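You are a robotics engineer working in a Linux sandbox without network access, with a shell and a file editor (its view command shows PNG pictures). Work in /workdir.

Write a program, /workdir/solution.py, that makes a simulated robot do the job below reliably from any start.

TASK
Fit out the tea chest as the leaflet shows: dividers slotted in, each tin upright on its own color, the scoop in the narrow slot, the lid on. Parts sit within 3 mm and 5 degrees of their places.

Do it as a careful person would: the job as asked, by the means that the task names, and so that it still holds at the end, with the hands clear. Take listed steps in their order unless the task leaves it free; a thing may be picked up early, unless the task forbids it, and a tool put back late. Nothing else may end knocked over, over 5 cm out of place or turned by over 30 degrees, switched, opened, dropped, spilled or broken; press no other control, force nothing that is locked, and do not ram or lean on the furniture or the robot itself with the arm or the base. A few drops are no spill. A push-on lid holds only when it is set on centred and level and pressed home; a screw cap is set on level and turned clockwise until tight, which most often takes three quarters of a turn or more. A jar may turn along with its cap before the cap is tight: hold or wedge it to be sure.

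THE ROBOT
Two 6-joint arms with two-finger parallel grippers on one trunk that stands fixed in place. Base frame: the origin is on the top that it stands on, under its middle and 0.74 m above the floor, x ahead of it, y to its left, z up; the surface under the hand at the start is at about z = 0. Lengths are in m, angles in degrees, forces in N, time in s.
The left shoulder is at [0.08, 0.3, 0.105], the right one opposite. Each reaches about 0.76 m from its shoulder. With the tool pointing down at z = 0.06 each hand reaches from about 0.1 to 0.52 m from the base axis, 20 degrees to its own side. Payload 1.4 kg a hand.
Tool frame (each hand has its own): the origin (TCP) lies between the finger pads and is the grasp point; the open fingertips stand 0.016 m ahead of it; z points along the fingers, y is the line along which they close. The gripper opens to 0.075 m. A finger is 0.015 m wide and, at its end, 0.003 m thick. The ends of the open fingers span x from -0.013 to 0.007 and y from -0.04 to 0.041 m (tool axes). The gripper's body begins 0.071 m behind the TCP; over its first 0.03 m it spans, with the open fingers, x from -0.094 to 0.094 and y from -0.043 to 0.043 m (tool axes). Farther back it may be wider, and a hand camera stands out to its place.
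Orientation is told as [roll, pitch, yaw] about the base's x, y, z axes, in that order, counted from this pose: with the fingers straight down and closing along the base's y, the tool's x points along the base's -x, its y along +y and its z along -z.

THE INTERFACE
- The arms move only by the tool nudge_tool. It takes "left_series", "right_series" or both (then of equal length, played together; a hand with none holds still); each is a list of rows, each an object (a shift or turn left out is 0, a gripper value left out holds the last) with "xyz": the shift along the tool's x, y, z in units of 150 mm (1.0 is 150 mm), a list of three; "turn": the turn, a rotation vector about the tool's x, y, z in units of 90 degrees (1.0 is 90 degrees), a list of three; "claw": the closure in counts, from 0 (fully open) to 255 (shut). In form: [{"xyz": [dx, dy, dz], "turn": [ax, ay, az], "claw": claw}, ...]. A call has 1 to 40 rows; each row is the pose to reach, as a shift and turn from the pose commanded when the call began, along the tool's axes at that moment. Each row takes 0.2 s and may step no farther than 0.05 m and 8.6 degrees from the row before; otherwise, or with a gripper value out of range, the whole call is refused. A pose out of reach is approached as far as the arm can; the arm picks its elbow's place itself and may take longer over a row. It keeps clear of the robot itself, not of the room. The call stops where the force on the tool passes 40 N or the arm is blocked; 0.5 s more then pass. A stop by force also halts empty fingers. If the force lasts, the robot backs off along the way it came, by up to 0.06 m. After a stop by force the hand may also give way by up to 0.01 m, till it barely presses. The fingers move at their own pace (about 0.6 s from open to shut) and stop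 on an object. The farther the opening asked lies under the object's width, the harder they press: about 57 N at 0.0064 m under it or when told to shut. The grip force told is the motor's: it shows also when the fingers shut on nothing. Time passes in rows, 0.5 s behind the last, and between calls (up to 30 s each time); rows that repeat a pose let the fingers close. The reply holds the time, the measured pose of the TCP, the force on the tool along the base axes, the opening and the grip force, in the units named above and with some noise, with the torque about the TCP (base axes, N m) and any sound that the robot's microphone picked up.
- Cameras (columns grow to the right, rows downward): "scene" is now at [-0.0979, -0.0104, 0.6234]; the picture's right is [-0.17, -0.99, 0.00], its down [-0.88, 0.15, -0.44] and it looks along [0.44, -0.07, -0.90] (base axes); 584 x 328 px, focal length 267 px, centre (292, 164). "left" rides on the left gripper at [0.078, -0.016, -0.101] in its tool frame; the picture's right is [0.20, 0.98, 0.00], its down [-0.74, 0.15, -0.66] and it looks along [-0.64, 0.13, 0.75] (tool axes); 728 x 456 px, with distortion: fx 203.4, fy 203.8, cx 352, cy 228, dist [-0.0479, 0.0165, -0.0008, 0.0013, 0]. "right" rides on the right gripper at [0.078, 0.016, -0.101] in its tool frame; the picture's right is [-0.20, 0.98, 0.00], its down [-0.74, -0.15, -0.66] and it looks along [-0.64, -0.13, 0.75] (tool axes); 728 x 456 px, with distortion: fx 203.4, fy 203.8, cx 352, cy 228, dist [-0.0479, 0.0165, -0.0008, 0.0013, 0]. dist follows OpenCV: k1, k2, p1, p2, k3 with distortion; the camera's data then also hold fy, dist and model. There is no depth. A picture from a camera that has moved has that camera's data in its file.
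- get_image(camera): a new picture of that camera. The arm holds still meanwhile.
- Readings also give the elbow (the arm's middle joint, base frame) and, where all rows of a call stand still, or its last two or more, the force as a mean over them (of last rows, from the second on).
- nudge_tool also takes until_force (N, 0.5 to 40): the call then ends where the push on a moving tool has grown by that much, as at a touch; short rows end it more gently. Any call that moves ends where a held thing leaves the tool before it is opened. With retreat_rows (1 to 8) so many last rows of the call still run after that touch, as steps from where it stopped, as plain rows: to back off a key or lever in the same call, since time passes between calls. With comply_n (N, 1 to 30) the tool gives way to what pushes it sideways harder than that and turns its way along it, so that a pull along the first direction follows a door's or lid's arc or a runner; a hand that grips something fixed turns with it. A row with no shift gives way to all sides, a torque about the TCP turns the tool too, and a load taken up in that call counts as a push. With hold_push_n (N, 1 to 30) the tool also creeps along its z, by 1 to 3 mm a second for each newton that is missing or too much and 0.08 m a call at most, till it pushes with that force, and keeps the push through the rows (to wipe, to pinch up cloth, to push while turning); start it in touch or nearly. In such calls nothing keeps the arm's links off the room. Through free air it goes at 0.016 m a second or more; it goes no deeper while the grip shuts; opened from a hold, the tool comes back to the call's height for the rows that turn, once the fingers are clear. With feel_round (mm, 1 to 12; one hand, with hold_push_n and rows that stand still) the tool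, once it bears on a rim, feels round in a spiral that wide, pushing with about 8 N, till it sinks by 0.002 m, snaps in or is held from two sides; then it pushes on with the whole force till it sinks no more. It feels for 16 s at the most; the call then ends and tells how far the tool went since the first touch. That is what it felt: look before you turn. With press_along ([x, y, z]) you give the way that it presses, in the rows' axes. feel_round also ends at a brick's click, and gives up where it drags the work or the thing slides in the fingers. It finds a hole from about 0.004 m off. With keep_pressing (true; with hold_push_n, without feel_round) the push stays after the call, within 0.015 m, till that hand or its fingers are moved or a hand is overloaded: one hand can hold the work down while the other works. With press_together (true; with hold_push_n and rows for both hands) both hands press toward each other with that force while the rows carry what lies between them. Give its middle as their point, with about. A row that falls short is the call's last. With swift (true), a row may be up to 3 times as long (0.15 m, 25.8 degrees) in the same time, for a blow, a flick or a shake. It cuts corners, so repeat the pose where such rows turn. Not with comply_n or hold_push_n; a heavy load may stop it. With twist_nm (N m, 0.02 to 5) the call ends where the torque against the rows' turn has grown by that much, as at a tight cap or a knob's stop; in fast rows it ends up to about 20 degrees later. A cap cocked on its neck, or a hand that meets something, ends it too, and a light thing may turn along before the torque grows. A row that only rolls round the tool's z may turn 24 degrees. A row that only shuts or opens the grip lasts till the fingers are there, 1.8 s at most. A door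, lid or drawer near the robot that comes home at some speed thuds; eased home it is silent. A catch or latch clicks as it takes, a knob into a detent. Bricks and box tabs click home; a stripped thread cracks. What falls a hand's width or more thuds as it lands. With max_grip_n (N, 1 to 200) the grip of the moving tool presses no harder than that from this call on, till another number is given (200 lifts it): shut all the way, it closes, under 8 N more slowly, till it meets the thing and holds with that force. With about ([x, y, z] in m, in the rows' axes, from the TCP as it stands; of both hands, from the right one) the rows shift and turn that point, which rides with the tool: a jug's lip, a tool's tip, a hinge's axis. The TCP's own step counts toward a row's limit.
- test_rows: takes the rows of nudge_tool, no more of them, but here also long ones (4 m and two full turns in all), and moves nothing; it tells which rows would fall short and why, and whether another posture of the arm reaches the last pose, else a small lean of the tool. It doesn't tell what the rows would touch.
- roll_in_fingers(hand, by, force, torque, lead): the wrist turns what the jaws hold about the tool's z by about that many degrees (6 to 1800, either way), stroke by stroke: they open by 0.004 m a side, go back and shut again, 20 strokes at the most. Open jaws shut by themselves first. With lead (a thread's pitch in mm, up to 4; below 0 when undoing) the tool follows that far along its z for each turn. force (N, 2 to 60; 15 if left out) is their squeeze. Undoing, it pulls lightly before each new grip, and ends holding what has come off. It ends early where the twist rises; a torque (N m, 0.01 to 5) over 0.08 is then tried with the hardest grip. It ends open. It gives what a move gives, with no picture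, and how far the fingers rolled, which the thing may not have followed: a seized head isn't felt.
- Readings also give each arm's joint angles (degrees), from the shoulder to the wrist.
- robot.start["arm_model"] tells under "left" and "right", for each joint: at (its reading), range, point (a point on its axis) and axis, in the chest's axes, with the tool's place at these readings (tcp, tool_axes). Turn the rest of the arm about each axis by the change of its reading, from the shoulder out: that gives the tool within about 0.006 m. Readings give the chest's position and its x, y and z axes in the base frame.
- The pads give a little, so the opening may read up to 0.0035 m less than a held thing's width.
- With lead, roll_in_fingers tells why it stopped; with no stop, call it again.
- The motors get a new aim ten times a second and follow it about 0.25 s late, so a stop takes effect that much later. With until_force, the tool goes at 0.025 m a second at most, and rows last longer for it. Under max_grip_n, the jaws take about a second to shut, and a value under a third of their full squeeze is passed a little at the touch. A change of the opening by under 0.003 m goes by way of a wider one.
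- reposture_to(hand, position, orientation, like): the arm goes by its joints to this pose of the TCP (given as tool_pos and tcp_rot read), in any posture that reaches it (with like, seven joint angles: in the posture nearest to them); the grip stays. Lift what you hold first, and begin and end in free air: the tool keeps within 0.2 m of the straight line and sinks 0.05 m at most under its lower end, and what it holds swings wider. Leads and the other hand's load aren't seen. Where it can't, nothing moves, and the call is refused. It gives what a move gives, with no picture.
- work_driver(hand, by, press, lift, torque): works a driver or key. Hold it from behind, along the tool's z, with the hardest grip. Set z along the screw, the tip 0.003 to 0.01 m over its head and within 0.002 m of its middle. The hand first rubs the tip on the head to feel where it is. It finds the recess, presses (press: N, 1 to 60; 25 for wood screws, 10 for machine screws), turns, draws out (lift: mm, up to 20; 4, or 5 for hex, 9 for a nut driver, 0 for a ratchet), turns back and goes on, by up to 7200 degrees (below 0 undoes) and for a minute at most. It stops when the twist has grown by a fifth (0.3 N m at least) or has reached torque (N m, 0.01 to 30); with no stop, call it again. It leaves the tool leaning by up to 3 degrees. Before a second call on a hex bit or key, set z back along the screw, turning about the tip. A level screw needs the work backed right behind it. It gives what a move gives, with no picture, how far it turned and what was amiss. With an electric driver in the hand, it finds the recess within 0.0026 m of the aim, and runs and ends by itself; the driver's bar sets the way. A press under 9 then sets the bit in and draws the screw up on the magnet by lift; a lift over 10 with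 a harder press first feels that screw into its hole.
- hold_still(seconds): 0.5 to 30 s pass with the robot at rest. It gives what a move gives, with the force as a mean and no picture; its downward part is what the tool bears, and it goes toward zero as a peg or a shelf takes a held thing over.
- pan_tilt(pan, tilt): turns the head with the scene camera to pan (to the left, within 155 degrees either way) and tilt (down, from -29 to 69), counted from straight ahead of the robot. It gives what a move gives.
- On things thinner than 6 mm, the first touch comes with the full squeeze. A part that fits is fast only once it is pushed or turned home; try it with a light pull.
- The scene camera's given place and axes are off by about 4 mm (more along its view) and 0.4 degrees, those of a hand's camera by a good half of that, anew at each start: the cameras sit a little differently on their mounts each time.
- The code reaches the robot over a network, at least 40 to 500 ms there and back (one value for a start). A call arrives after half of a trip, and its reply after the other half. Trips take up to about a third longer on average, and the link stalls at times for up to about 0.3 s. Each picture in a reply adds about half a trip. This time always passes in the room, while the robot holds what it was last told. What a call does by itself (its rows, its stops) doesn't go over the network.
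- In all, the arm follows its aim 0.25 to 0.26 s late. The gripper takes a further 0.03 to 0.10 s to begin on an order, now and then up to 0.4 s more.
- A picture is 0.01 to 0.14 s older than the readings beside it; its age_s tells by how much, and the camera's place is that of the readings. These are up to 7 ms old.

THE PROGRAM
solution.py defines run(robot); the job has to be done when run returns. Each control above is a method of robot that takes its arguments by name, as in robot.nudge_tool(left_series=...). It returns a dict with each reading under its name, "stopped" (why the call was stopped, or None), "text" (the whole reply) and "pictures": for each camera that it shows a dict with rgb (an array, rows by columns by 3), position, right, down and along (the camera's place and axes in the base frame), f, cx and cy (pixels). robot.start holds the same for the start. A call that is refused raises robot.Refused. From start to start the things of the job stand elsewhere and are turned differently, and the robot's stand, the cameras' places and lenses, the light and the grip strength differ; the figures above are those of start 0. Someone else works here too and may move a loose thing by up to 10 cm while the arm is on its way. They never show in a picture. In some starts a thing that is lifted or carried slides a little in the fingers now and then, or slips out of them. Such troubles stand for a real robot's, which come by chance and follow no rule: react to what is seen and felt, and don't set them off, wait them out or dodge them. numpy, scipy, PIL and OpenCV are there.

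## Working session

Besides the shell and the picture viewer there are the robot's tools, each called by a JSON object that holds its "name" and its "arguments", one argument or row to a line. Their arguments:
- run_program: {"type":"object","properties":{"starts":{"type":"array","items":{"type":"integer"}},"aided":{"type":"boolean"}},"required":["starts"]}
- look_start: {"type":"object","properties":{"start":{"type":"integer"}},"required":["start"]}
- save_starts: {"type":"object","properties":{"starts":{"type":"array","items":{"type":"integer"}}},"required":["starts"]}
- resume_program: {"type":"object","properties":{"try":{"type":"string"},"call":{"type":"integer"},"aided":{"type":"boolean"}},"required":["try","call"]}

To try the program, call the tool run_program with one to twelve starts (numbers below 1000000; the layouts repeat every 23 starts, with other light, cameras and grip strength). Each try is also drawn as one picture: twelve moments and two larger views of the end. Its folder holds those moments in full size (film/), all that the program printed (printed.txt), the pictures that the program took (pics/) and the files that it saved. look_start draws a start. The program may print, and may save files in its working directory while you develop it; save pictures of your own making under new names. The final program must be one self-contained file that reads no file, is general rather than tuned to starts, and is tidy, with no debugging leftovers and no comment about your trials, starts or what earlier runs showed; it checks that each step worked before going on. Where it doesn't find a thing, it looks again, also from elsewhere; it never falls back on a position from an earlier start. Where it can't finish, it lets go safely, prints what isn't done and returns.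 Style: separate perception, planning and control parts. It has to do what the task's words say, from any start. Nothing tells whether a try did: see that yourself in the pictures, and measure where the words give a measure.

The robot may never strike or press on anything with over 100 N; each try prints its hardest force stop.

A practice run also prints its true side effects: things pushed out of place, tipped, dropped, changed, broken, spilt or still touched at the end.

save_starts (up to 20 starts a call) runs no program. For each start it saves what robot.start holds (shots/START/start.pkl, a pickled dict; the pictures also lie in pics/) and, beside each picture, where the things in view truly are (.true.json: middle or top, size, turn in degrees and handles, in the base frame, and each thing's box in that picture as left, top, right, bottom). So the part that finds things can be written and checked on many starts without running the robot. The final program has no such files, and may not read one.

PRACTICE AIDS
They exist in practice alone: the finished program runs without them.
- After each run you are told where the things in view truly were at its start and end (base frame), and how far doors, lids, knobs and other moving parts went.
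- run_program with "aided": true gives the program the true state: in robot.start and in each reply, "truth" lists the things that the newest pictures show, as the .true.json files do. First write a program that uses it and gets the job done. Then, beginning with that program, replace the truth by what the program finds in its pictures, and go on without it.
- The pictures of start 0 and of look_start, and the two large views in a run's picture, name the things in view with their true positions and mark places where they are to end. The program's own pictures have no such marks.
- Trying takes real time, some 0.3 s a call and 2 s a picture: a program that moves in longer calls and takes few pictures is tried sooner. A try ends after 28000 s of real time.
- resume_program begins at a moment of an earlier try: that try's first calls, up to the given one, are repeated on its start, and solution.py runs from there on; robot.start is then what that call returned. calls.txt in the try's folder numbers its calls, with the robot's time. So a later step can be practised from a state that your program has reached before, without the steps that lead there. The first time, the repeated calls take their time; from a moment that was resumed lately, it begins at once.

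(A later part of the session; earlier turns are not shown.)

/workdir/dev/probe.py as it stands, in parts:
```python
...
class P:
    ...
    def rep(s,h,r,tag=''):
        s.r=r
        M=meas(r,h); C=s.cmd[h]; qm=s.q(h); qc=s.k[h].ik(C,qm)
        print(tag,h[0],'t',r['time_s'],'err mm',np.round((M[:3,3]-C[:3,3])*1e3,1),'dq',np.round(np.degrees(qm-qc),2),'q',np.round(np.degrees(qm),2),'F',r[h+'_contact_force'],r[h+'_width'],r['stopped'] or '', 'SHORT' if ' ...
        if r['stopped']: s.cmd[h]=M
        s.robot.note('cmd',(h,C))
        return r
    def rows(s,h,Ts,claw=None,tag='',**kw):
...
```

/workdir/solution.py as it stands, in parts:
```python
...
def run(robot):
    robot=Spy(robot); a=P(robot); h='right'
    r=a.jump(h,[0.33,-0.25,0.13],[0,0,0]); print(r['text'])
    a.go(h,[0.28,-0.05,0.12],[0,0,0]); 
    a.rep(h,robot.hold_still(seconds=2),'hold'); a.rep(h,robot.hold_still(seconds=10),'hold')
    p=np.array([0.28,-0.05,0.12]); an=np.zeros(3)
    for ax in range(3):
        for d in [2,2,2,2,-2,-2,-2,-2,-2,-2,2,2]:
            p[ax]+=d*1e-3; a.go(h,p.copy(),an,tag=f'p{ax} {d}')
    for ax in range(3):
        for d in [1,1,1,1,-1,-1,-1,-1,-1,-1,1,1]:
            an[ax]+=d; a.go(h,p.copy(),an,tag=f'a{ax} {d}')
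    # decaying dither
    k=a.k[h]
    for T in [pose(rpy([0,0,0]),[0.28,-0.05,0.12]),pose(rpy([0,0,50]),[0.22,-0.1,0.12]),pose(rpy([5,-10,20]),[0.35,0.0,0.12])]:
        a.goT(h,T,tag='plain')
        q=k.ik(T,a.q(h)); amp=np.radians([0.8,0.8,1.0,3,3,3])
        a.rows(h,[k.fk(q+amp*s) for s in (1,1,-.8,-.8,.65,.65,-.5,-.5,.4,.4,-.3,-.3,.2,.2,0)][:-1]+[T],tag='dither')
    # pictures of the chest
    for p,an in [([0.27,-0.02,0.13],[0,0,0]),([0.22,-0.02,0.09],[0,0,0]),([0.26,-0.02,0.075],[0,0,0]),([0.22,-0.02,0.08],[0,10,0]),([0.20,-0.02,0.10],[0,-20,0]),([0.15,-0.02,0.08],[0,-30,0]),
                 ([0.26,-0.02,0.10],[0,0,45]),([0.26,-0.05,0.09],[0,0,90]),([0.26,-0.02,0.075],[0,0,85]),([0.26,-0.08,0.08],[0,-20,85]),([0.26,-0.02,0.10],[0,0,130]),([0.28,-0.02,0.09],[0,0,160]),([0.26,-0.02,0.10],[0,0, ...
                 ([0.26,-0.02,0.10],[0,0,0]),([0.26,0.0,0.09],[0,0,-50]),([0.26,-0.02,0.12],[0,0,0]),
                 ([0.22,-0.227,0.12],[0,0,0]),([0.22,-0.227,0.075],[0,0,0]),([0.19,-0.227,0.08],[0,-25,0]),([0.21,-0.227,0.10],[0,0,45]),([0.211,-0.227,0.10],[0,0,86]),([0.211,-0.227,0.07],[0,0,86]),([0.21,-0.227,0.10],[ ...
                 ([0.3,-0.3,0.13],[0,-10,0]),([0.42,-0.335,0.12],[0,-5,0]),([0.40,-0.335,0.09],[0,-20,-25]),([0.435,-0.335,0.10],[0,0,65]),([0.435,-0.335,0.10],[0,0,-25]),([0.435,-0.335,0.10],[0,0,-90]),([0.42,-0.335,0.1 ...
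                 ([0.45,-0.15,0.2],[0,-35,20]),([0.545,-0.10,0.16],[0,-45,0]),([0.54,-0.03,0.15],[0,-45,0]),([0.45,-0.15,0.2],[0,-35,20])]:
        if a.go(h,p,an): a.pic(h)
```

```bash
cd /workdir; grep -v '^left\|^right\|^chest' runs/005_start8/printed.txt | cut -c1-150 | sed 's/  */ /g' | head -56
```

```text
jump r t 1.1 err mm [-3.4 -0.4 0.8] dq [-0.09 0.24 -0.26 1.07 -0.45 -0.99] q [ 8.96 10.22 92.31 78.51 89.55 8.06] F [3.3, 0.0, 1.6] 0.075 
time_s: 1.1
head pan, tilt: [0.1, 56.5]
 r t 3.1 err mm [0.4 0.9 0.2] dq [ 0. -0.34 0.37 -0.72 -0.31 -1. ] q [43.44 19.93 82.12 77.25 89.68 42.44] F [-4.6, -4.3, -2.3] 0.075 
hold r t 5.8 err mm [-0.2 1.4 0.8] dq [ 0.07 -0.17 0.04 -0.28 -0.3 -0.23] q [43.51 20.1 81.79 77.69 89.7 43.21] F [-4.3, -2.9, -2.5] 0.075 
hold r t 16.5 err mm [0. 1.6 0.9] dq [ 0.07 -0.11 -0.08 -0.23 -0.3 -0.23] q [43.51 20.17 81.67 77.74 89.7 43.21] F [-2.0, -1.3, -1.3] 0.075 
p0 2 r t 17.4 err mm [-0.6 1.8 0.4] dq [ 0.19 -0.13 0.06 -0.29 -0.22 -0.01] q [43.4 20.49 81.35 77.81 89.77 43.21] F [-5.2, -3.9, -0.9] 0.075 
p0 2 r t 18.3 err mm [-1.2 1.2 0.2] dq [ 0.13 -0.28 0.34 -0.33 -0.29 0.13] q [43.14 20.68 81.16 77.89 89.71 43.14] F [-4.6, -4.2, -2.9] 0.075 
p0 2 r t 19.2 err mm [-0.8 2.1 0.3] dq [ 0.21 -0.17 0.14 -0.33 -0.22 0.41] q [43. 21.14 80.48 78.03 89.77 43.2 ] F [-5.4, -4.1, -3.8] 0.075 
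p0 2 r t 20.1 err mm [-0.4 1.3 0.6] dq [ 0.05 -0.25 0.19 -0.29 -0.22 0.45] q [42.64 21.4 80.05 78.2 89.77 43.04] F [-4.3, -3.8, -2.1] 0.075 
p0 -2 r t 21.0 err mm [0.8 2. 0.5] dq [-0.02 0.02 -0.15 -0.28 -0.3 0.28] q [42.78 21.32 80.18 78.08 89.7 43.08] F [0.9, 0.6, 0.6] 0.075 
p0 -2 r t 21.8 err mm [-0. 0.6 -1. ] dq [-0.08 0.21 -0.01 -0.05 -0.28 0.12] q [42.93 21.17 80.8 78.18 89.72 43.13] F [5.3, 4.6, 1.4] 0.075 
p0 -2 r t 22.7 err mm [-0.5 0. -1.1] dq [-0.07 0.19 0.06 0.04 -0.27 -0.07] q [43.15 20.8 81.34 78.14 89.72 43.15] F [4.7, 4.6, 1.9] 0.075 
p0 -2 r t 23.6 err mm [-0.4 0.4 -1. ] dq [-0.01 0.31 -0.13 0.11 -0.27 -0.31] q [43.43 20.58 81.62 78.08 89.72 43.13] F [5.5, 4.3, 1.9] 0.075 
p0 -2 r t 24.5 err mm [-1.5 0.3 -0.7] dq [ 0.13 0.18 -0.01 0.19 -0.2 -0.17] q [43.78 20.11 82.2 78.04 89.8 43.48] F [4.5, 3.7, 1.7] 0.075 
p0 -2 r t 25.4 err mm [-1. 0.1 -1.2] dq [ 0.06 0.36 -0.13 0.27 -0.2 -0.25] q [43.93 19.96 82.54 78. 89.8 43.63] F [5.6, 4.1, 2.1] 0.075 
p0 2 r t 26.3 err mm [-1.8 -0.6 -0.5] dq [ 0.04 -0.04 0.24 0.16 -0.2 -0.06] q [43.7 19.89 82.45 78.01 89.79 43.6 ] F [-1.4, -2.4, -2.4] 0.075 
p0 2 r t 27.2 err mm [-1.7 0.3 0.2] dq [ 0.09 -0.23 0.31 -0.07 -0.28 0.09] q [43.52 20.04 82.06 77.91 89.72 43.53] F [-4.7, -3.5, -2.6] 0.075 
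p1 2 r t 28.0 err mm [-0.9 0.1 0.7] dq [ 0.02 -0.32 0.28 -0.17 -0.22 -0.08] q [43.68 20.27 81.59 77.93 89.78 43.58] F [-4.6, -4.0, -2.2] 0.075 
p1 2 r t 28.9 err mm [-0.5 0. 0.9] dq [-0.05 -0.31 0.22 -0.19 -0.29 -0.35] q [43.84 20.61 81.09 78.02 89.71 43.54] F [-4.0, -5.7, -2.7] 0.075 
p1 2 r t 29.8 err mm [-0.1 -0.1 0. ] dq [-0.11 -0.27 0.37 -0.38 -0.29 -0.4 ] q [44.01 20.98 80.78 77.96 89.71 43.71] F [-4.7, -5.2, -2.3] 0.075 
p1 2 r t 30.7 err mm [0.5 0.3 0.8] dq [-0.13 -0.24 0.13 -0.31 -0.29 -0.43] q [44.21 21.34 80.08 78.15 89.71 43.91] F [-4.2, -4.9, -2.7] 0.075 
p1 -2 r t 31.6 err mm [0.7 1.9 1. ] dq [ 0.01 0.04 -0.3 -0.16 -0.29 -0.09] q [44.13 21.29 80.12 78.17 89.71 44.03] F [1.4, 0.5, 1.8] 0.075 
p1 -2 r t 32.5 err mm [-0.9 1.2 -1.1] dq [ 0.14 0.25 -0.04 0.01 -0.21 0.14] q [44.03 21.17 80.83 78.22 89.79 44.03] F [4.6, 4.7, 1.1] 0.075 
p1 -2 r t 33.4 err mm [-0.6 1.1 -1.2] dq [ 0.04 0.31 -0.08 0.06 -0.28 0.34] q [43.7 20.91 81.23 78.15 89.72 44. ] F [5.2, 5.2, 1.1] 0.075 
p1 -2 r t 34.2 err mm [-1. 1.1 -1. ] dq [ 0.11 0.3 -0.11 0.17 -0.21 0.5 ] q [43.54 20.57 81.64 78.14 89.79 43.94] F [4.5, 5.2, 2.0] 0.075 
p1 -2 r t 35.1 err mm [-1.6 0.7 -0.6] dq [ 0.09 0.21 -0.05 0.28 -0.27 0.49] q [43.3 20.16 82.13 78.14 89.72 43.7 ] F [4.7, 5.1, 1.9] 0.075 
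p1 -2 r t 36.0 err mm [-1.5 1. -0.6] dq [ 0.12 0.27 -0.14 0.3 -0.27 0.52] q [43.09 19.9 82.48 78.05 89.73 43.49] F [4.0, 5.3, 2.4] 0.075 
p1 2 r t 37.0 err mm [-1.4 -0.2 0. ] dq [ 0.02 -0.08 0.17 0.14 -0.21 0.22] q [43.22 19.87 82.35 77.99 89.79 43.42] F [-2.4, -2.4, -3.0] 0.075 
p1 2 r t 37.9 err mm [-0.7 -0.2 0.8] dq [-0.05 -0.22 0.14 0.02 -0.21 0.05] q [43.38 20.05 81.89 77.99 89.78 43.48] F [-4.0, -4.9, -2.1] 0.075 
p2 2 r t 38.8 err mm [0.3 0.8 0.4] dq [-0.05 -0.17 0.12 -0.3 -0.22 0.05] q [43.38 20.12 81.4 78.13 89.78 43.49] F [-4.2, -4.5, -1.6] 0.075 
p2 2 r t 39.6 err mm [0.4 0.8 0.3] dq [-0.06 -0.29 0.3 -0.49 -0.23 0.04] q [43.37 20.02 81.09 78.4 89.77 43.47] F [-4.3, -4.5, -2.9] 0.075 
p2 2 r t 40.5 err mm [0.5 1.2 0.3] dq [-0.03 -0.21 0.19 -0.46 -0.22 0.07] q [43.41 20.12 80.49 78.89 89.77 43.51] F [-3.9, -4.6, -2.4] 0.075 
p2 2 r t 41.6 err mm [ 0.4 0.9 -0.1] dq [-0.05 -0.14 0.2 -0.41 -0.22 0.05] q [43.38 20.22 80.01 79.42 89.78 43.49] F [-4.4, -4.4, -2.5] 0.075 
p2 -2 r t 42.4 err mm [-0.3 0.3 1.3] dq [-0.04 -0.2 -0.02 0.02 -0.22 0.06] q [43.39 20.13 80.29 79.37 89.78 43.49] F [-0.4, -0.5, 2.1] 0.075 
p2 -2 r t 43.3 err mm [-1.5 0.1 1.8] dq [ 0.08 -0.15 -0.18 0.4 -0.21 0.08] q [43.51 20.16 80.62 79.29 89.79 43.51] F [2.2, 0.0, 1.6] 0.075 
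p2 -2 r t 44.2 err mm [-1.4 -0.2 1.4] dq [ 0.03 -0.05 -0.2 0.47 -0.21 0.03] q [43.47 20.24 81.07 78.9 89.79 43.47] F [1.4, 1.3, 1.8] 0.075 
p2 -2 r t 45.1 err mm [-1.5 -0.1 0.8] dq [ 0.06 -0.05 -0.06 0.33 -0.21 0.06] q [43.49 20.22 81.69 78.3 89.79 43.49] F [2.4, 3.1, 3.5] 0.075 
p2 -2 r t 46.2 err mm [-0.5 -0.1 1.6] dq [-0.06 -0.03 -0.29 0.39 -0.21 0.04] q [43.37 20.23 81.93 77.91 89.79 43.47] F [1.9, 1.2, 1.5] 0.075 
p2 -2 r t 47.1 err mm [-1.1 -0.2 1.5] dq [-0.01 -0.01 -0.27 0.5 -0.21 0.09] q [43.43 20.24 82.42 77.56 89.79 43.53] F [1.1, 0.4, 2.4] 0.075 
p2 2 r t 47.9 err mm [-1.1 0.2 -0.1] dq [ 0.05 -0.08 0.17 -0.01 -0.21 0.05] q [43.48 20.18 82.39 77.5 89.79 43.48] F [-1.9, -2.6, -2.4] 0.075 
p2 2 r t 48.8 err mm [ 0.1 1.1 -0.1] dq [ 0.02 -0.01 0.04 -0.23 -0.22 0.02] q [43.45 20.26 81.79 77.74 89.78 43.45] F [-2.6, -3.6, -2.0] 0.075 
a0 1 r t 49.7 err mm [-0.7 -1.1 -0.9] dq [ 0.1 0.28 -0.15 0.49 0.37 0.3 ] q [43.2 19.89 82.52 77.53 89.64 43.41] F [3.4, 3.7, 1.3] 0.075 
a0 1 r t 50.7 err mm [ 0. -1. -1.3] dq [ 0.09 0.63 -0.52 0.72 0.46 0.18] q [42.85 19.57 83.06 76.84 88.99 42.96] F [4.3, 5.1, 1.7] 0.075 
a0 1 r t 51.6 err mm [-0.3 -1.7 -1.5] dq [ 0.07 0.4 -0.19 0.6 0.62 0.55] q [42.49 18.69 84.29 75.8 88.4 43.02] F [4.4, 5.5, 1.5] 0.075 
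a0 1 r t 52.5 err mm [-0.2 -1.6 -1.1] dq [ 0.05 0.51 -0.42 0.79 0.55 0.43] q [42.13 18.16 84.96 75.07 87.59 42.58] F [5.1, 4.6, 1.3] 0.075 
a0 -1 r t 53.4 err mm [-0.8 0.1 -1.2] dq [-0.01 -0.06 0.39 -0.26 -0.21 0.1 ] q [42.42 18.23 84.88 74.95 87.58 42.56] F [0.8, 0.7, -0.7] 0.075 
a0 -1 r t 54.4 err mm [0.5 1.4 0.3] dq [-0.12 -0.14 0.14 -0.47 -0.52 -0.21] q [42.64 18.8 83.72 75.65 88.01 42.58] F [0.4, 0.5, 0.5] 0.075 
a0 -1 r t 55.3 err mm [0.5 1.3 0.2] dq [-0.07 -0.05 0.03 -0.38 -0.45 -0.47] q [43.03 19.55 82.7 76.66 88.82 42.64] F [-4.5, -4.5, -2.3] 0.075 
a0 -1 r t 56.3 err mm [0.2 1.1 1. ] dq [-0.07 -0.15 -0.02 -0.24 -0.44 -0.37] q [43.36 20.13 81.73 77.74 89.56 43.07] F [-3.3, -4.6, -2.6] 0.075 
a0 -1 r t 57.2 err mm [0. 0.5 0.5] dq [-0.16 -0.37 0.38 -0.5 -0.5 -0.36] q [43.61 20.58 81.21 78.41 90.22 43.41] F [-3.6, -4.3, -3.5] 0.075 
a0 -1 r t 58.0 err mm [0. 0.9 1. ] dq [-0.11 -0.34 0.22 -0.45 -0.57 -0.62] q [43.98 21.3 80.12 79.4 90.87 43.49] F [-5.1, -5.5, -2.1] 0.075 
a0 1 r t 58.9 err mm [ 0. -1.3 -0.3] dq [-0.06 0.22 -0.19 0.39 0.16 -0.26] q [43.71 21.17 80.63 79.3 90.88 43.51] F [3.5, 3.7, 1.6] 0.075 
a0 1 r t 59.9 err mm [-0.3 -1.1 -1.2] dq [ 0.04 0.31 -0.11 0.36 0.3 0.04] q [43.48 20.58 81.64 78.33 90.3 43.48] F [4.8, 5.3, 2.0] 0.075 
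a1 1 r t 60.8 err mm [ 1.8 0.1 -0.3] dq [ 0.01 -0.08 0.06 -0.36 0.48 0.31] q [43.13 20.91 81.02 78.43 89.8 43.43] F [-5.7, -4.6, -2.0] 0.075 
a1 1 r t 61.7 err mm [ 1.3 0.5 -0.1] dq [ 0.16 -0.14 0.08 -0.39 0.54 0.27] q [42.97 21.55 80.25 79.21 89.18 43.07] F [-4.6, -4.4, -2.4] 0.075 
```

```bash
cd /workdir; python3 - <<'EOF'
s=open('solution.py').read()
a=s.index("    a.rep(h,robot.hold_still(seconds=2)"); b=s.index("    # decaying dither")
s=s[:a]+s[b:]
s=s.replace("amp=np.radians([0.8,0.8,1.0,3,3,3])","amp=np.radians([0.4,0.6,-0.6,1.2,1.2,1.5])").replace("; print(r['text'])","")
s=s.replace("tag='dither')","tag='dither'); a.rows(h,[T]*3,tag='still'); a.rows(h,[T]*3,tag='still')")
open('solution.py','w').write(s)
EOF
```

```text
(no output)
```

{"name": "run_program", "arguments": {
  "starts": [8],
  "aided": true
}}

```text
start 8: the program ran to its end; ended at 109 s after 84 calls; force stops 0; side effects: none; picture: runs/006_start8/film.png
truly, at the start (base frame, m): tea chest middle [0.261, -0.021, 0.023], turned 83.0 degrees; long divider middle [0.247, -0.229, 0.027], turned -94.0 degrees; short divider middle [0.211, -0.227, 0.027], turned -94.0 degrees; short divider middle [0.175, -0.224, 0.027], turned -94.0 degrees; red tea tin middle [0.424, 0.084, 0.03], turned -6.0 degrees; green tea tin middle [0.392, 0.223, 0.03], turned 75.0 degrees; blue tea tin middle [0.445, -0.11, 0.03], turned -131.0 degrees; yellow tea tin middle [0.207, 0.186, 0.03], turned 43.0 degrees; purple tea tin middle [0.477, 0.357, 0.03], turned 39.0 degrees; black tea tin middle [0.359, 0.387, 0.03], turned -110.0 degrees; tea scoop middle [0.208, 0.311, 0.009], turned 33.0 degrees; tea chest lid middle [0.435, -0.335, 0.032], turned 65.0 degrees; divider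 rest middle [0.211, -0.227, 0.01], turned -94.0 degrees; large tier middle [0.42, 0.52, 0.017], turned -90.0 degrees; small tier middle [0.255, 0.51, 0.017], turned -90.0 degrees; candelabra arm middle [0.349, -0.616, 0.051], turned 0.0 degrees
truly, at the end (base frame, m): tea chest middle [0.261, -0.021, 0.023], turned 83.0 degrees; long divider middle [0.247, -0.229, 0.027], turned -94.0 degrees; short divider middle [0.211, -0.227, 0.027], turned -94.0 degrees; short divider middle [0.175, -0.224, 0.027], turned -94.0 degrees; red tea tin middle [0.424, 0.084, 0.03], turned -6.0 degrees; green tea tin middle [0.392, 0.223, 0.03], turned 75.0 degrees; blue tea tin middle [0.445, -0.11, 0.03], turned -131.0 degrees; yellow tea tin middle [0.207, 0.186, 0.03], turned 43.0 degrees; purple tea tin middle [0.477, 0.357, 0.03], turned 39.0 degrees; black tea tin middle [0.359, 0.387, 0.03], turned -110.0 degrees; tea scoop middle [0.208, 0.311, 0.009], turned 33.0 degrees; tea chest lid middle [0.435, -0.335, 0.032], turned 65.0 degrees; large tier middle [0.42, 0.52, 0.017], turned -90.0 degrees; leaflet middle [0.619, 0.02, 0.133], turned -90.0 degrees; small tier middle [0.255, 0.51, 0.017], turned -90.0 degrees; divider rest middle [0.211, -0.227, 0.01], turned -94.0 degrees
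75  
 r t 66.7 err mm [0.4 0.7 0.5] dq [-1.69  1.23 -0.74  0.1  -2.1  -2.22] q [ 34.54 -40.09 140.87  59.2  102.37  31.37] F [1.5, -0.4, 1.9] 0.075  
 r t 69.3 err mm [ 5.6  0.8 -0.6] dq [-0.73  1.04 -0.69 -0.59  0.14  0.67] q [ 29.17 -12.64 121.58  70.81  90.14 -14.43] F [-1.6, -2.5, -2.2] 0.075  
 r t 71.5 err mm [4.3 0.1 0.8] dq [-1.05  1.13 -0.97 -0.01 -0.13  0.35] q [ 36.15 -16.12 123.87  72.39  89.87 -48.45] F [2.7, 0.4, 1.2] 0.075  
 r t 72.8 err mm [ 0.5 -2.5  2.5] dq [-0.86  0.78 -1.01  1.31 -0.13 -0.45] q [ 36.34 -15.55 130.06  66.55  89.87 -49.25] F [0.3, 0.2, 1.2] 0.075  
 r t 76.4 err mm [ 4.8 -0.9 -1. ] dq [-0.37  1.68 -0.94 -0.11 -0.   -1.97] q [ 20.24 -12.37 121.6   71.39  90.    18.64] F [-0.7, 1.1, -3.3] 0.075  
 r t 79.2 err mm [ 3.3 -0.9  1. ] dq [-0.29  1.5  -1.15  0.16  0.08 -1.89] q [ 11.17 -19.8  128.61  71.69  90.08  69.57] F [3.2, 1.5, 1.8] 0.075  
 r t 82.0 err mm [ 2.3 -0.1 -0.1] dq [-0.01  1.62 -1.4   1.    0.46  1.67] q [ -0.01  -5.02 107.39  68.83  90.46   1.67] F [-3.8, 0.9, -1.8] 0.075  
 r t 84.1 err mm [ 6.5 -0.3 -1.8] dq [ 0.11  0.73 -0.72 -0.84  0.28  0.51] q [-5.03 26.08 73.23 74.88 89.83 -4.6 ] F [-6.1, 1.4, -1.3] 0.075  
 r t 86.1 err mm [-3.   1.5 -3.4] dq [ 0.    1.44 -1.18  1.93 -0.73 -1.28] q [ -4.98   8.74 103.38  51.19  95.99  17.62] F [3.1, -1.1, 1.2] 0.075  
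 r t 89.8 err mm [ 4.5  1.7 -2. ] dq [-0.02  1.13 -1.31 -0.04 -0.44  1.48] q [  0.69  28.5   74.88  76.38  89.56 -62.8 ] F [-6.8, -0.2, -2.4] 0.075  
 r t 93.4 err mm [ 2.1 -0.3 -3.3] dq [ 0.08  1.75 -1.86  1.1  -0.18 -1.52] q [-7.28 35.48 64.59 80.91 89.82 16.12] F [9.6, -0.4, 1.1] 0.075  
 r t 96.6 err mm [ 1.9  0.9 -3.1] dq [ 0.12  1.52 -1.43  0.87 -0.19 -0.68] q [-11.78  26.39  78.42  76.15  89.8   77.42] F [-1.4, 0.9, -2.1] 0.075  
 r t 100.3 err mm [ 2.9 -0.3 -2.8] dq [ 0.06  1.94 -2.08  1.32  0.36  0.85] q [-5.08 27.29 71.86 77.04 89.92 -4.27] F [8.0, -1.6, 2.0] 0.075  
 r t 102.7 err mm [ 0.8 -1.1 -4.9] dq [-0.53  1.82 -1.87  2.05 -1.03 -0.59] q [20.68 12.87 77.54 56.58 89.66  0.4 ] F [-0.1, -0.5, -2.0] 0.075  
 r t 104.6 err mm [ 1.   0.3 -3.8] dq [-0.31  1.44 -2.06  1.86 -1.14 -0.85] q [ 26.34  29.89  67.15  42.41 107.34  18.69] F [-6.4, -5.0, -2.9] 0.075  
 r t 106.2 err mm [ 6.   3.3 -0.2] dq [-0.42  1.29 -1.96 -0.05 -1.39 -0.72] q [ 34.03  38.99  54.53  46.25 112.19  25.16] F [-7.4, -5.5, -3.2] 0.075  
 r t 108.4 err mm [10.3 -0.5 -1. ] dq [-0.45  1.76 -1.75 -0.39  0.59  1.1 ] q [20.76 12.81 77.66 54.14 91.28  2.09] F [6.0, 2.1, 3.3] 0.075
```

```bash
cd /workdir; cut -c1-150 runs/006_start8/printed.txt | sed 's/  */ /g' | head -32; ls runs/006_start8/pics/*.png | tr '\n' ' ' | sed 's/runs.006_start8.pics.//g'; cat > dev/mont.py <<'EOF'
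import cv2,numpy as np,sys,glob
def mont(files,out,cols=3,scale=0.75,flip=True):
    ims=[]
    for f in files:
        im=cv2.imread(f)
        if flip and 'scene' not in f: im=im[::-1,::-1].copy()
        im=cv2.resize(im,(int(728*scale),int(456*scale)),interpolation=cv2.INTER_AREA)
        cv2.putText(im,f.split('/')[-1][:-4],(4,16),0,0.5,(0,255,255),1); ims.append(im)
    while len(ims)%cols: ims.append(np.zeros_like(ims[0]))
    cv2.imwrite(out,np.vstack([np.hstack(ims[i:i+cols]) for i in range(0,len(ims),cols)]))
if __name__=='__main__':
    d=sys.argv[1]; a,b=int(sys.argv[2]),int(sys.argv[3])
    fs=[f for f in sorted(glob.glob(d+'/pics/*.png')) if a<=int(f.split('/')[-1].split('_')[0])<=b]
    mont(fs,sys.argv[4],int(sys.argv[5]) if len(sys.argv)>5 else 3,float(sys.argv[6]) if len(sys.argv)>6 else 0.75)
EOF
python3 dev/mont.py runs/006_start8 1 45 view/a.png 4 0.6; python3 dev/mont.py runs/006_start8 46 90 view/b.png 4 0.6
```

```text
jump r t 1.1 err mm [-3.6 -0.3 0.7] dq [-0.06 0.19 -0.19 1.04 -0.45 -0.97] q [ 8.98 10.18 92.38 78.48 89.55 8.08] F [3.3, 0.0, 1.6] 0.075 
 r t 3.1 err mm [0.4 0.8 0.6] dq [-0.01 -0.36 0.3 -0.64 -0.31 -1.01] q [43.43 19.92 82.05 77.34 89.68 42.43] F [-4.5, -4.3, -2.2] 0.075 
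plain r t 4.0 err mm [-0.2 1.2 0.6] dq [ 0.06 -0.19 0.11 -0.33 -0.3 -0.34] q [43.49 20.08 81.86 77.64 89.7 43.1 ] F [-4.8, -3.3, -2.9] 0.075 
dither r t 7.8 err mm [-0.3 0.3 -0.3] dq [ 0.08 0.01 0.06 -0.07 0. -0.02] q [43.51 20.28 81.81 77.91 90. 43.41] F [0.8, -0.8, -0.2] 0.075 
still r t 9.0 err mm [-0.2 0.3 -0.3] dq [ 0.06 0.02 0.03 -0.06 0. -0.04] q [43.5 20.3 81.79 77.91 90. 43.4 ] F [-1.3, -0.9, 0.8] 0.075 
still r t 10.3 err mm [-0.2 0.3 -0.3] dq [ 0.06 0.02 0.03 -0.06 0. -0.04] q [43.5 20.3 81.79 77.91 90. 43.4 ] F [-1.3, -0.8, -0.2] 0.075 
plain r t 12.7 err mm [ 0.3 1.1 -0.7] dq [-0.12 0.78 -0.6 0.42 -0.02 1.18] q [51.03 6.86 98.71 75.02 89.98 2.33] F [1.8, 3.3, 1.7] 0.075 
dither r t 16.4 err mm [ 0.2 -0.3 0.1] dq [-0.02 -0.02 0. 0.02 0.1 0.08] q [51.12 6.07 99.32 74.62 90.1 1.22] F [0.8, 0.3, 0.3] 0.075 
still r t 17.6 err mm [ 0.2 -0.3 0.1] dq [-0.02 -0.02 0. 0.02 0.1 0.08] q [51.12 6.07 99.32 74.62 90.1 1.22] F [0.4, 0.2, -0.4] 0.075 
still r t 18.9 err mm [ 0.2 -0.3 0.1] dq [-0.02 -0.02 0. 0.02 0.1 0.08] q [51.12 6.07 99.32 74.62 90.1 1.22] F [0.0, 0.1, 0.4] 0.075 
plain r t 20.9 err mm [-0.7 -0.1 0.9] dq [ 0.26 -0.68 0.84 -0.72 0.24 -1.07] q [43.61 31.43 64.56 72.3 89.59 21.9 ] F [-4.9, -4.3, -2.5] 0.075 
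dither r t 24.5 err mm [0.9 0.8 0.7] dq [ 0.01 0.26 -0.56 0.21 0.04 0. ] q [43.36 32.37 63.16 73.23 89.38 22.98] F [-0.5, -1.3, -0.3] 0.075 
still r t 25.8 err mm [0.9 0.8 0.7] dq [ 0.01 0.26 -0.56 0.21 0.04 0. ] q [43.36 32.37 63.16 73.23 89.38 22.98] F [0.3, -0.4, -0.2] 0.075 
still r t 27.1 err mm [0.9 0.8 0.7] dq [ 0.01 0.26 -0.56 0.21 0.04 0. ] q [43.36 32.37 63.16 73.23 89.38 22.98] F [0.9, 0.1, -0.3] 0.075 
 r t 28.6 err mm [ 2.2 1.3 -1.1] dq [-0.05 0.35 -0.28 -0.5 -0.13 -1.55] q [47.73 24.25 74.14 81.18 89.87 46.23] F [4.7, 4.6, 1.3] 0.075 
 r t 30.2 err mm [-1.8 -3.4 0.1] dq [-0.15 0.36 -0.32 1.14 -0.24 -0.86] q [53.76 17.03 93.06 71.09 89.76 53.06] F [3.7, 5.0, 0.5] 0.075 
 r t 31.5 err mm [-1.7 -0.7 0.7] dq [-0. -0.37 0.39 0.11 -0.15 0.8 ] q [48.92 22.22 89.19 68.72 89.85 49.72] F [-4.0, -3.9, -1.0] 0.075 
 r t 32.9 err mm [ 5.8 0. -0.3] dq [-0.28 -0.01 -0.32 -0.59 0.93 -0.56] q [50.04 22.9 89.32 73.28 83.25 49.33] F [-0.6, 0.1, 1.3] 0.075 
 r t 35.2 err mm [-2.9 -1.1 -0.7] dq [-0.1 0.06 0.01 0.33 -1.03 -1.01] q [ 65.93 5.37 103.78 62.84 107.18 63.67] F [2.0, 4.6, 2.7] 0.075 
 r t 36.5 err mm [-0.8 -2.4 -0.3] dq [-1.1 0.2 -0.51 0.54 -2.17 -2.71] q [ 79.77 2.24 112.44 60.31 117.41 76.78] F [0.4, 4.8, 0.2] 0.075 SHOR
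 r t 39.1 err mm [ 7.7 2.9 -1.3] dq [-0.77 0.63 -0.79 -0.82 0.16 0.93] q [52.63 26.54 77.55 74.92 90.16 9.33] F [-3.7, -4.4, -0.8] 0.075 
 r t 41.6 err mm [ 2.9 -2. -0.2] dq [-0.76 1.02 -1.19 1.15 -0.19 0.24] q [ 55.02 19.7 89.53 71.74 89.81 -33.98] F [4.1, 5.0, 1.2] 0.075 
 r t 42.9 err mm [ 4.2 -3.1 1. ] dq [-0.79 0.17 -0.43 0.64 -0.25 -1.79] q [ 57.03 25.28 84.75 70.33 89.75 -28.97] F [-2.0, -5.1, -0.3] 0.075 
 r t 44.5 err mm [-0.1 -6.7 -0.7] dq [-0.35 1.15 -1.28 2.51 1.06 0.52] q [ 45.49 0.52 113.72 52.37 78.58 -36.91] F [1.8, 3.9, 1.3] 0.075 
 r t 47.1 err mm [ 2.7 2.8 -0.5] dq [-0.88 0.35 -0.62 -0.41 -1.45 0.13] q [ 60.43 19.31 87.44 72.56 88.55 -68.55] F [-3.0, -4.2, -2.2] 0.075 
 r t 49.0 err mm [ 1.3 -1.5 -1.5] dq [-0.73 1.04 -1.19 1.14 -0.94 0.75] q [ 58.08 17.36 92.63 70.98 89.06 -100.43] F [3.1, 5.9, 0.5] 0.075
 r t 52.2 err mm [3.8 1.9 0.8] dq [-0.54 0.4 -0.87 0.17 -0.8 -2.04] q [ 57.78 24.69 79.81 75.19 89.2 -33.72] F [-4.3, -5.3, -2.4] 0.075 
 r t 55.8 err mm [ 1.7 -1.6 -1.2] dq [-0.6 1.2 -1.17 1.01 -0.81 -2.11] q [48.32 23.3 82.6 75.13 89.19 46.81] F [4.5, 5.4, 1.8] 0.075 
 r t 58.4 err mm [ 2.3 -1.8 -0.9] dq [-0.85 1.24 -1.33 1.1 -0.73 -2.26] q [48.54 18.85 90.82 71.34 89.26 97.13] F [3.9, 4.2, 0.7] 0.075 
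 r t 60.9 err mm [5.7 2. 0.8] dq [-0.88 0.84 -1.29 0.25 -0.69 0.72] q [48.04 22.96 77.92 78.92 89.3 49.65] F [-3.7, -5.0, -2.0] 0.075 
 r t 63.5 err mm [ 4.8 2.4 -1. ] dq [-0.25 1.43 -0.83 -0.26 -0.24 1.05] q [ 19.43 -10.72 115.71 75.34 89.76 20.73] F [3.1, 1.5, 2.4] 0.075 
 r t 64.9 err mm [-1.4 -1.3 2.2] dq [-0.47 0.98 -1.01 1.54 -0.22 0.02] q [ 19.22 -10.11 125. 66.63 89.78 19.71] F [-0.7, 0.5, 1.8] 0.075 
000_left.png 000_right.png 000_scene.png 019_right.png 022_right.png 024_right.png 026_right.png 028_right.png 031_right.png 033_right.png 036_right.png 038_right.png 040_right.png 043_right.png 045_right.png 048_right.png 050_right.png 053_right.png 055_right.png 058_right.png 060_right.png 062_right.png 065_right.png 067_right.png 069_right.png 072_right.png 074_right.png 077_right.png 079_right.png 081_right.png 084_right.png 086_right.png 089_right.png 091_right.png 094_right.png 096_right.png 098_right.png 101_right.png 
```

View /workdir/view/a.png

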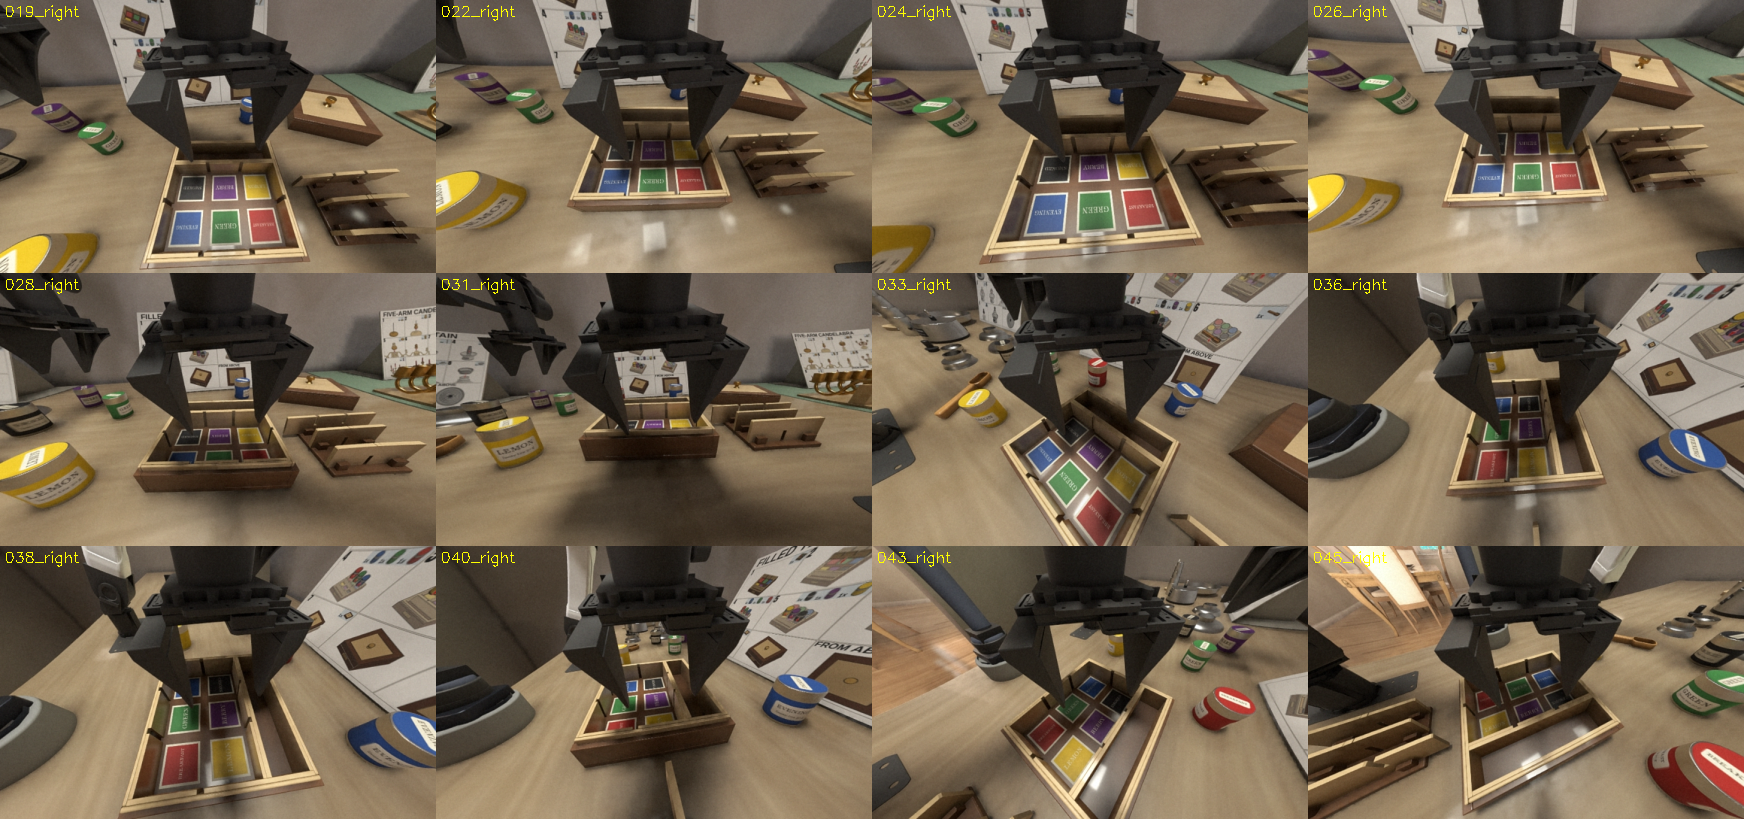

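View /workdir/view/b.png

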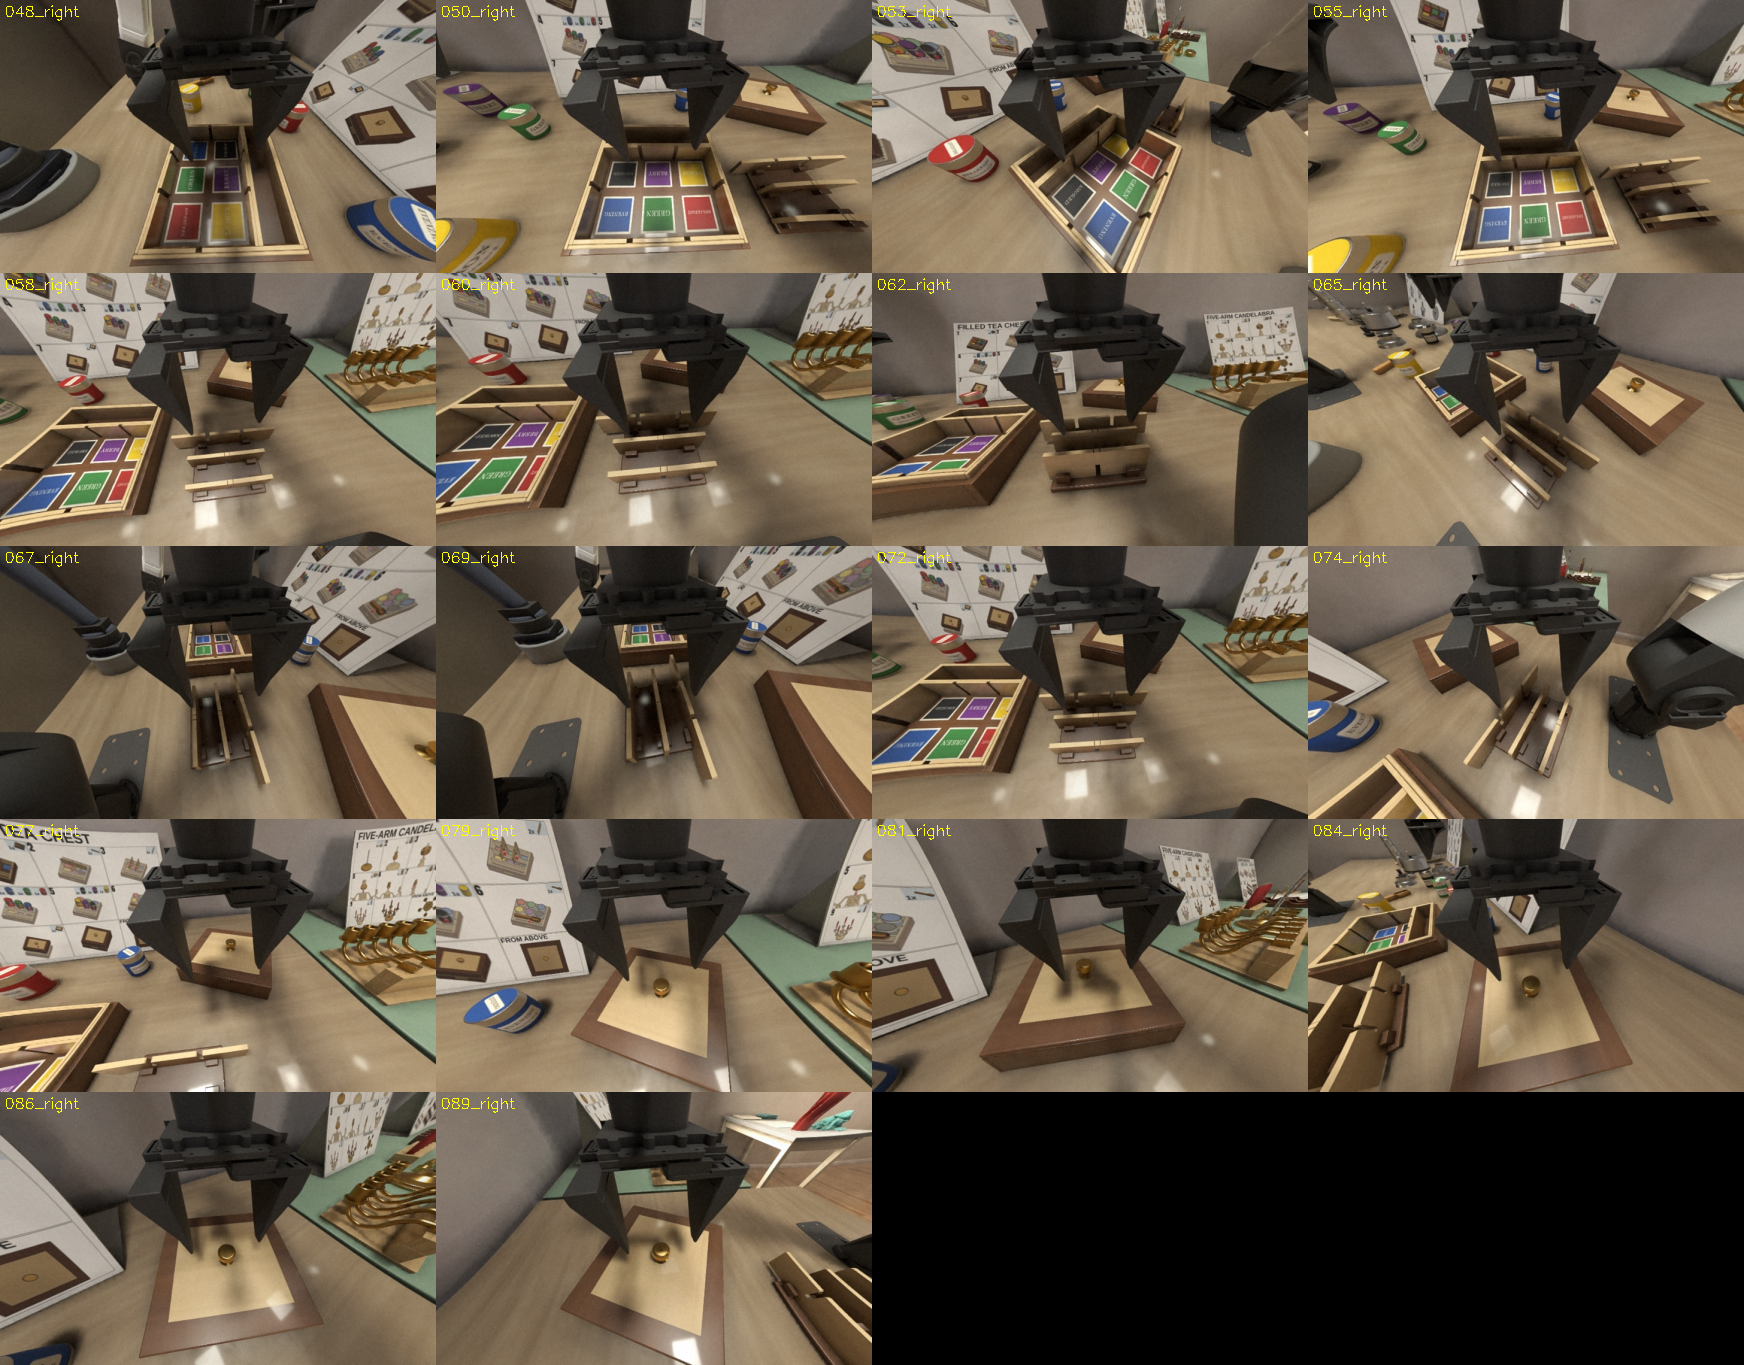

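```bash
cd /workdir; python3 -c "
import cv2,numpy as np
d='runs/006_start8/pics/'
def c(n,x0,y0,x1,y1,s):
    return cv2.resize(cv2.imread(d+n+'_right.png')[::-1,::-1][y0:y1,x0:x1],None,fx=s,fy=s,interpolation=cv2.INTER_CUBIC)
cv2.imwrite('view/a.png',np.vstack([c('024',170,170,590,456,3.5),c('028',200,190,620,380,3.5)]))
cv2.imwrite('view/b.png',np.vstack([np.hstack([c('062',260,210,490,380,3.5),c('060',270,215,500,385,3.5)]),c('096',100,150,560,420,3.5)]))
"
```

```text
(no output)
```

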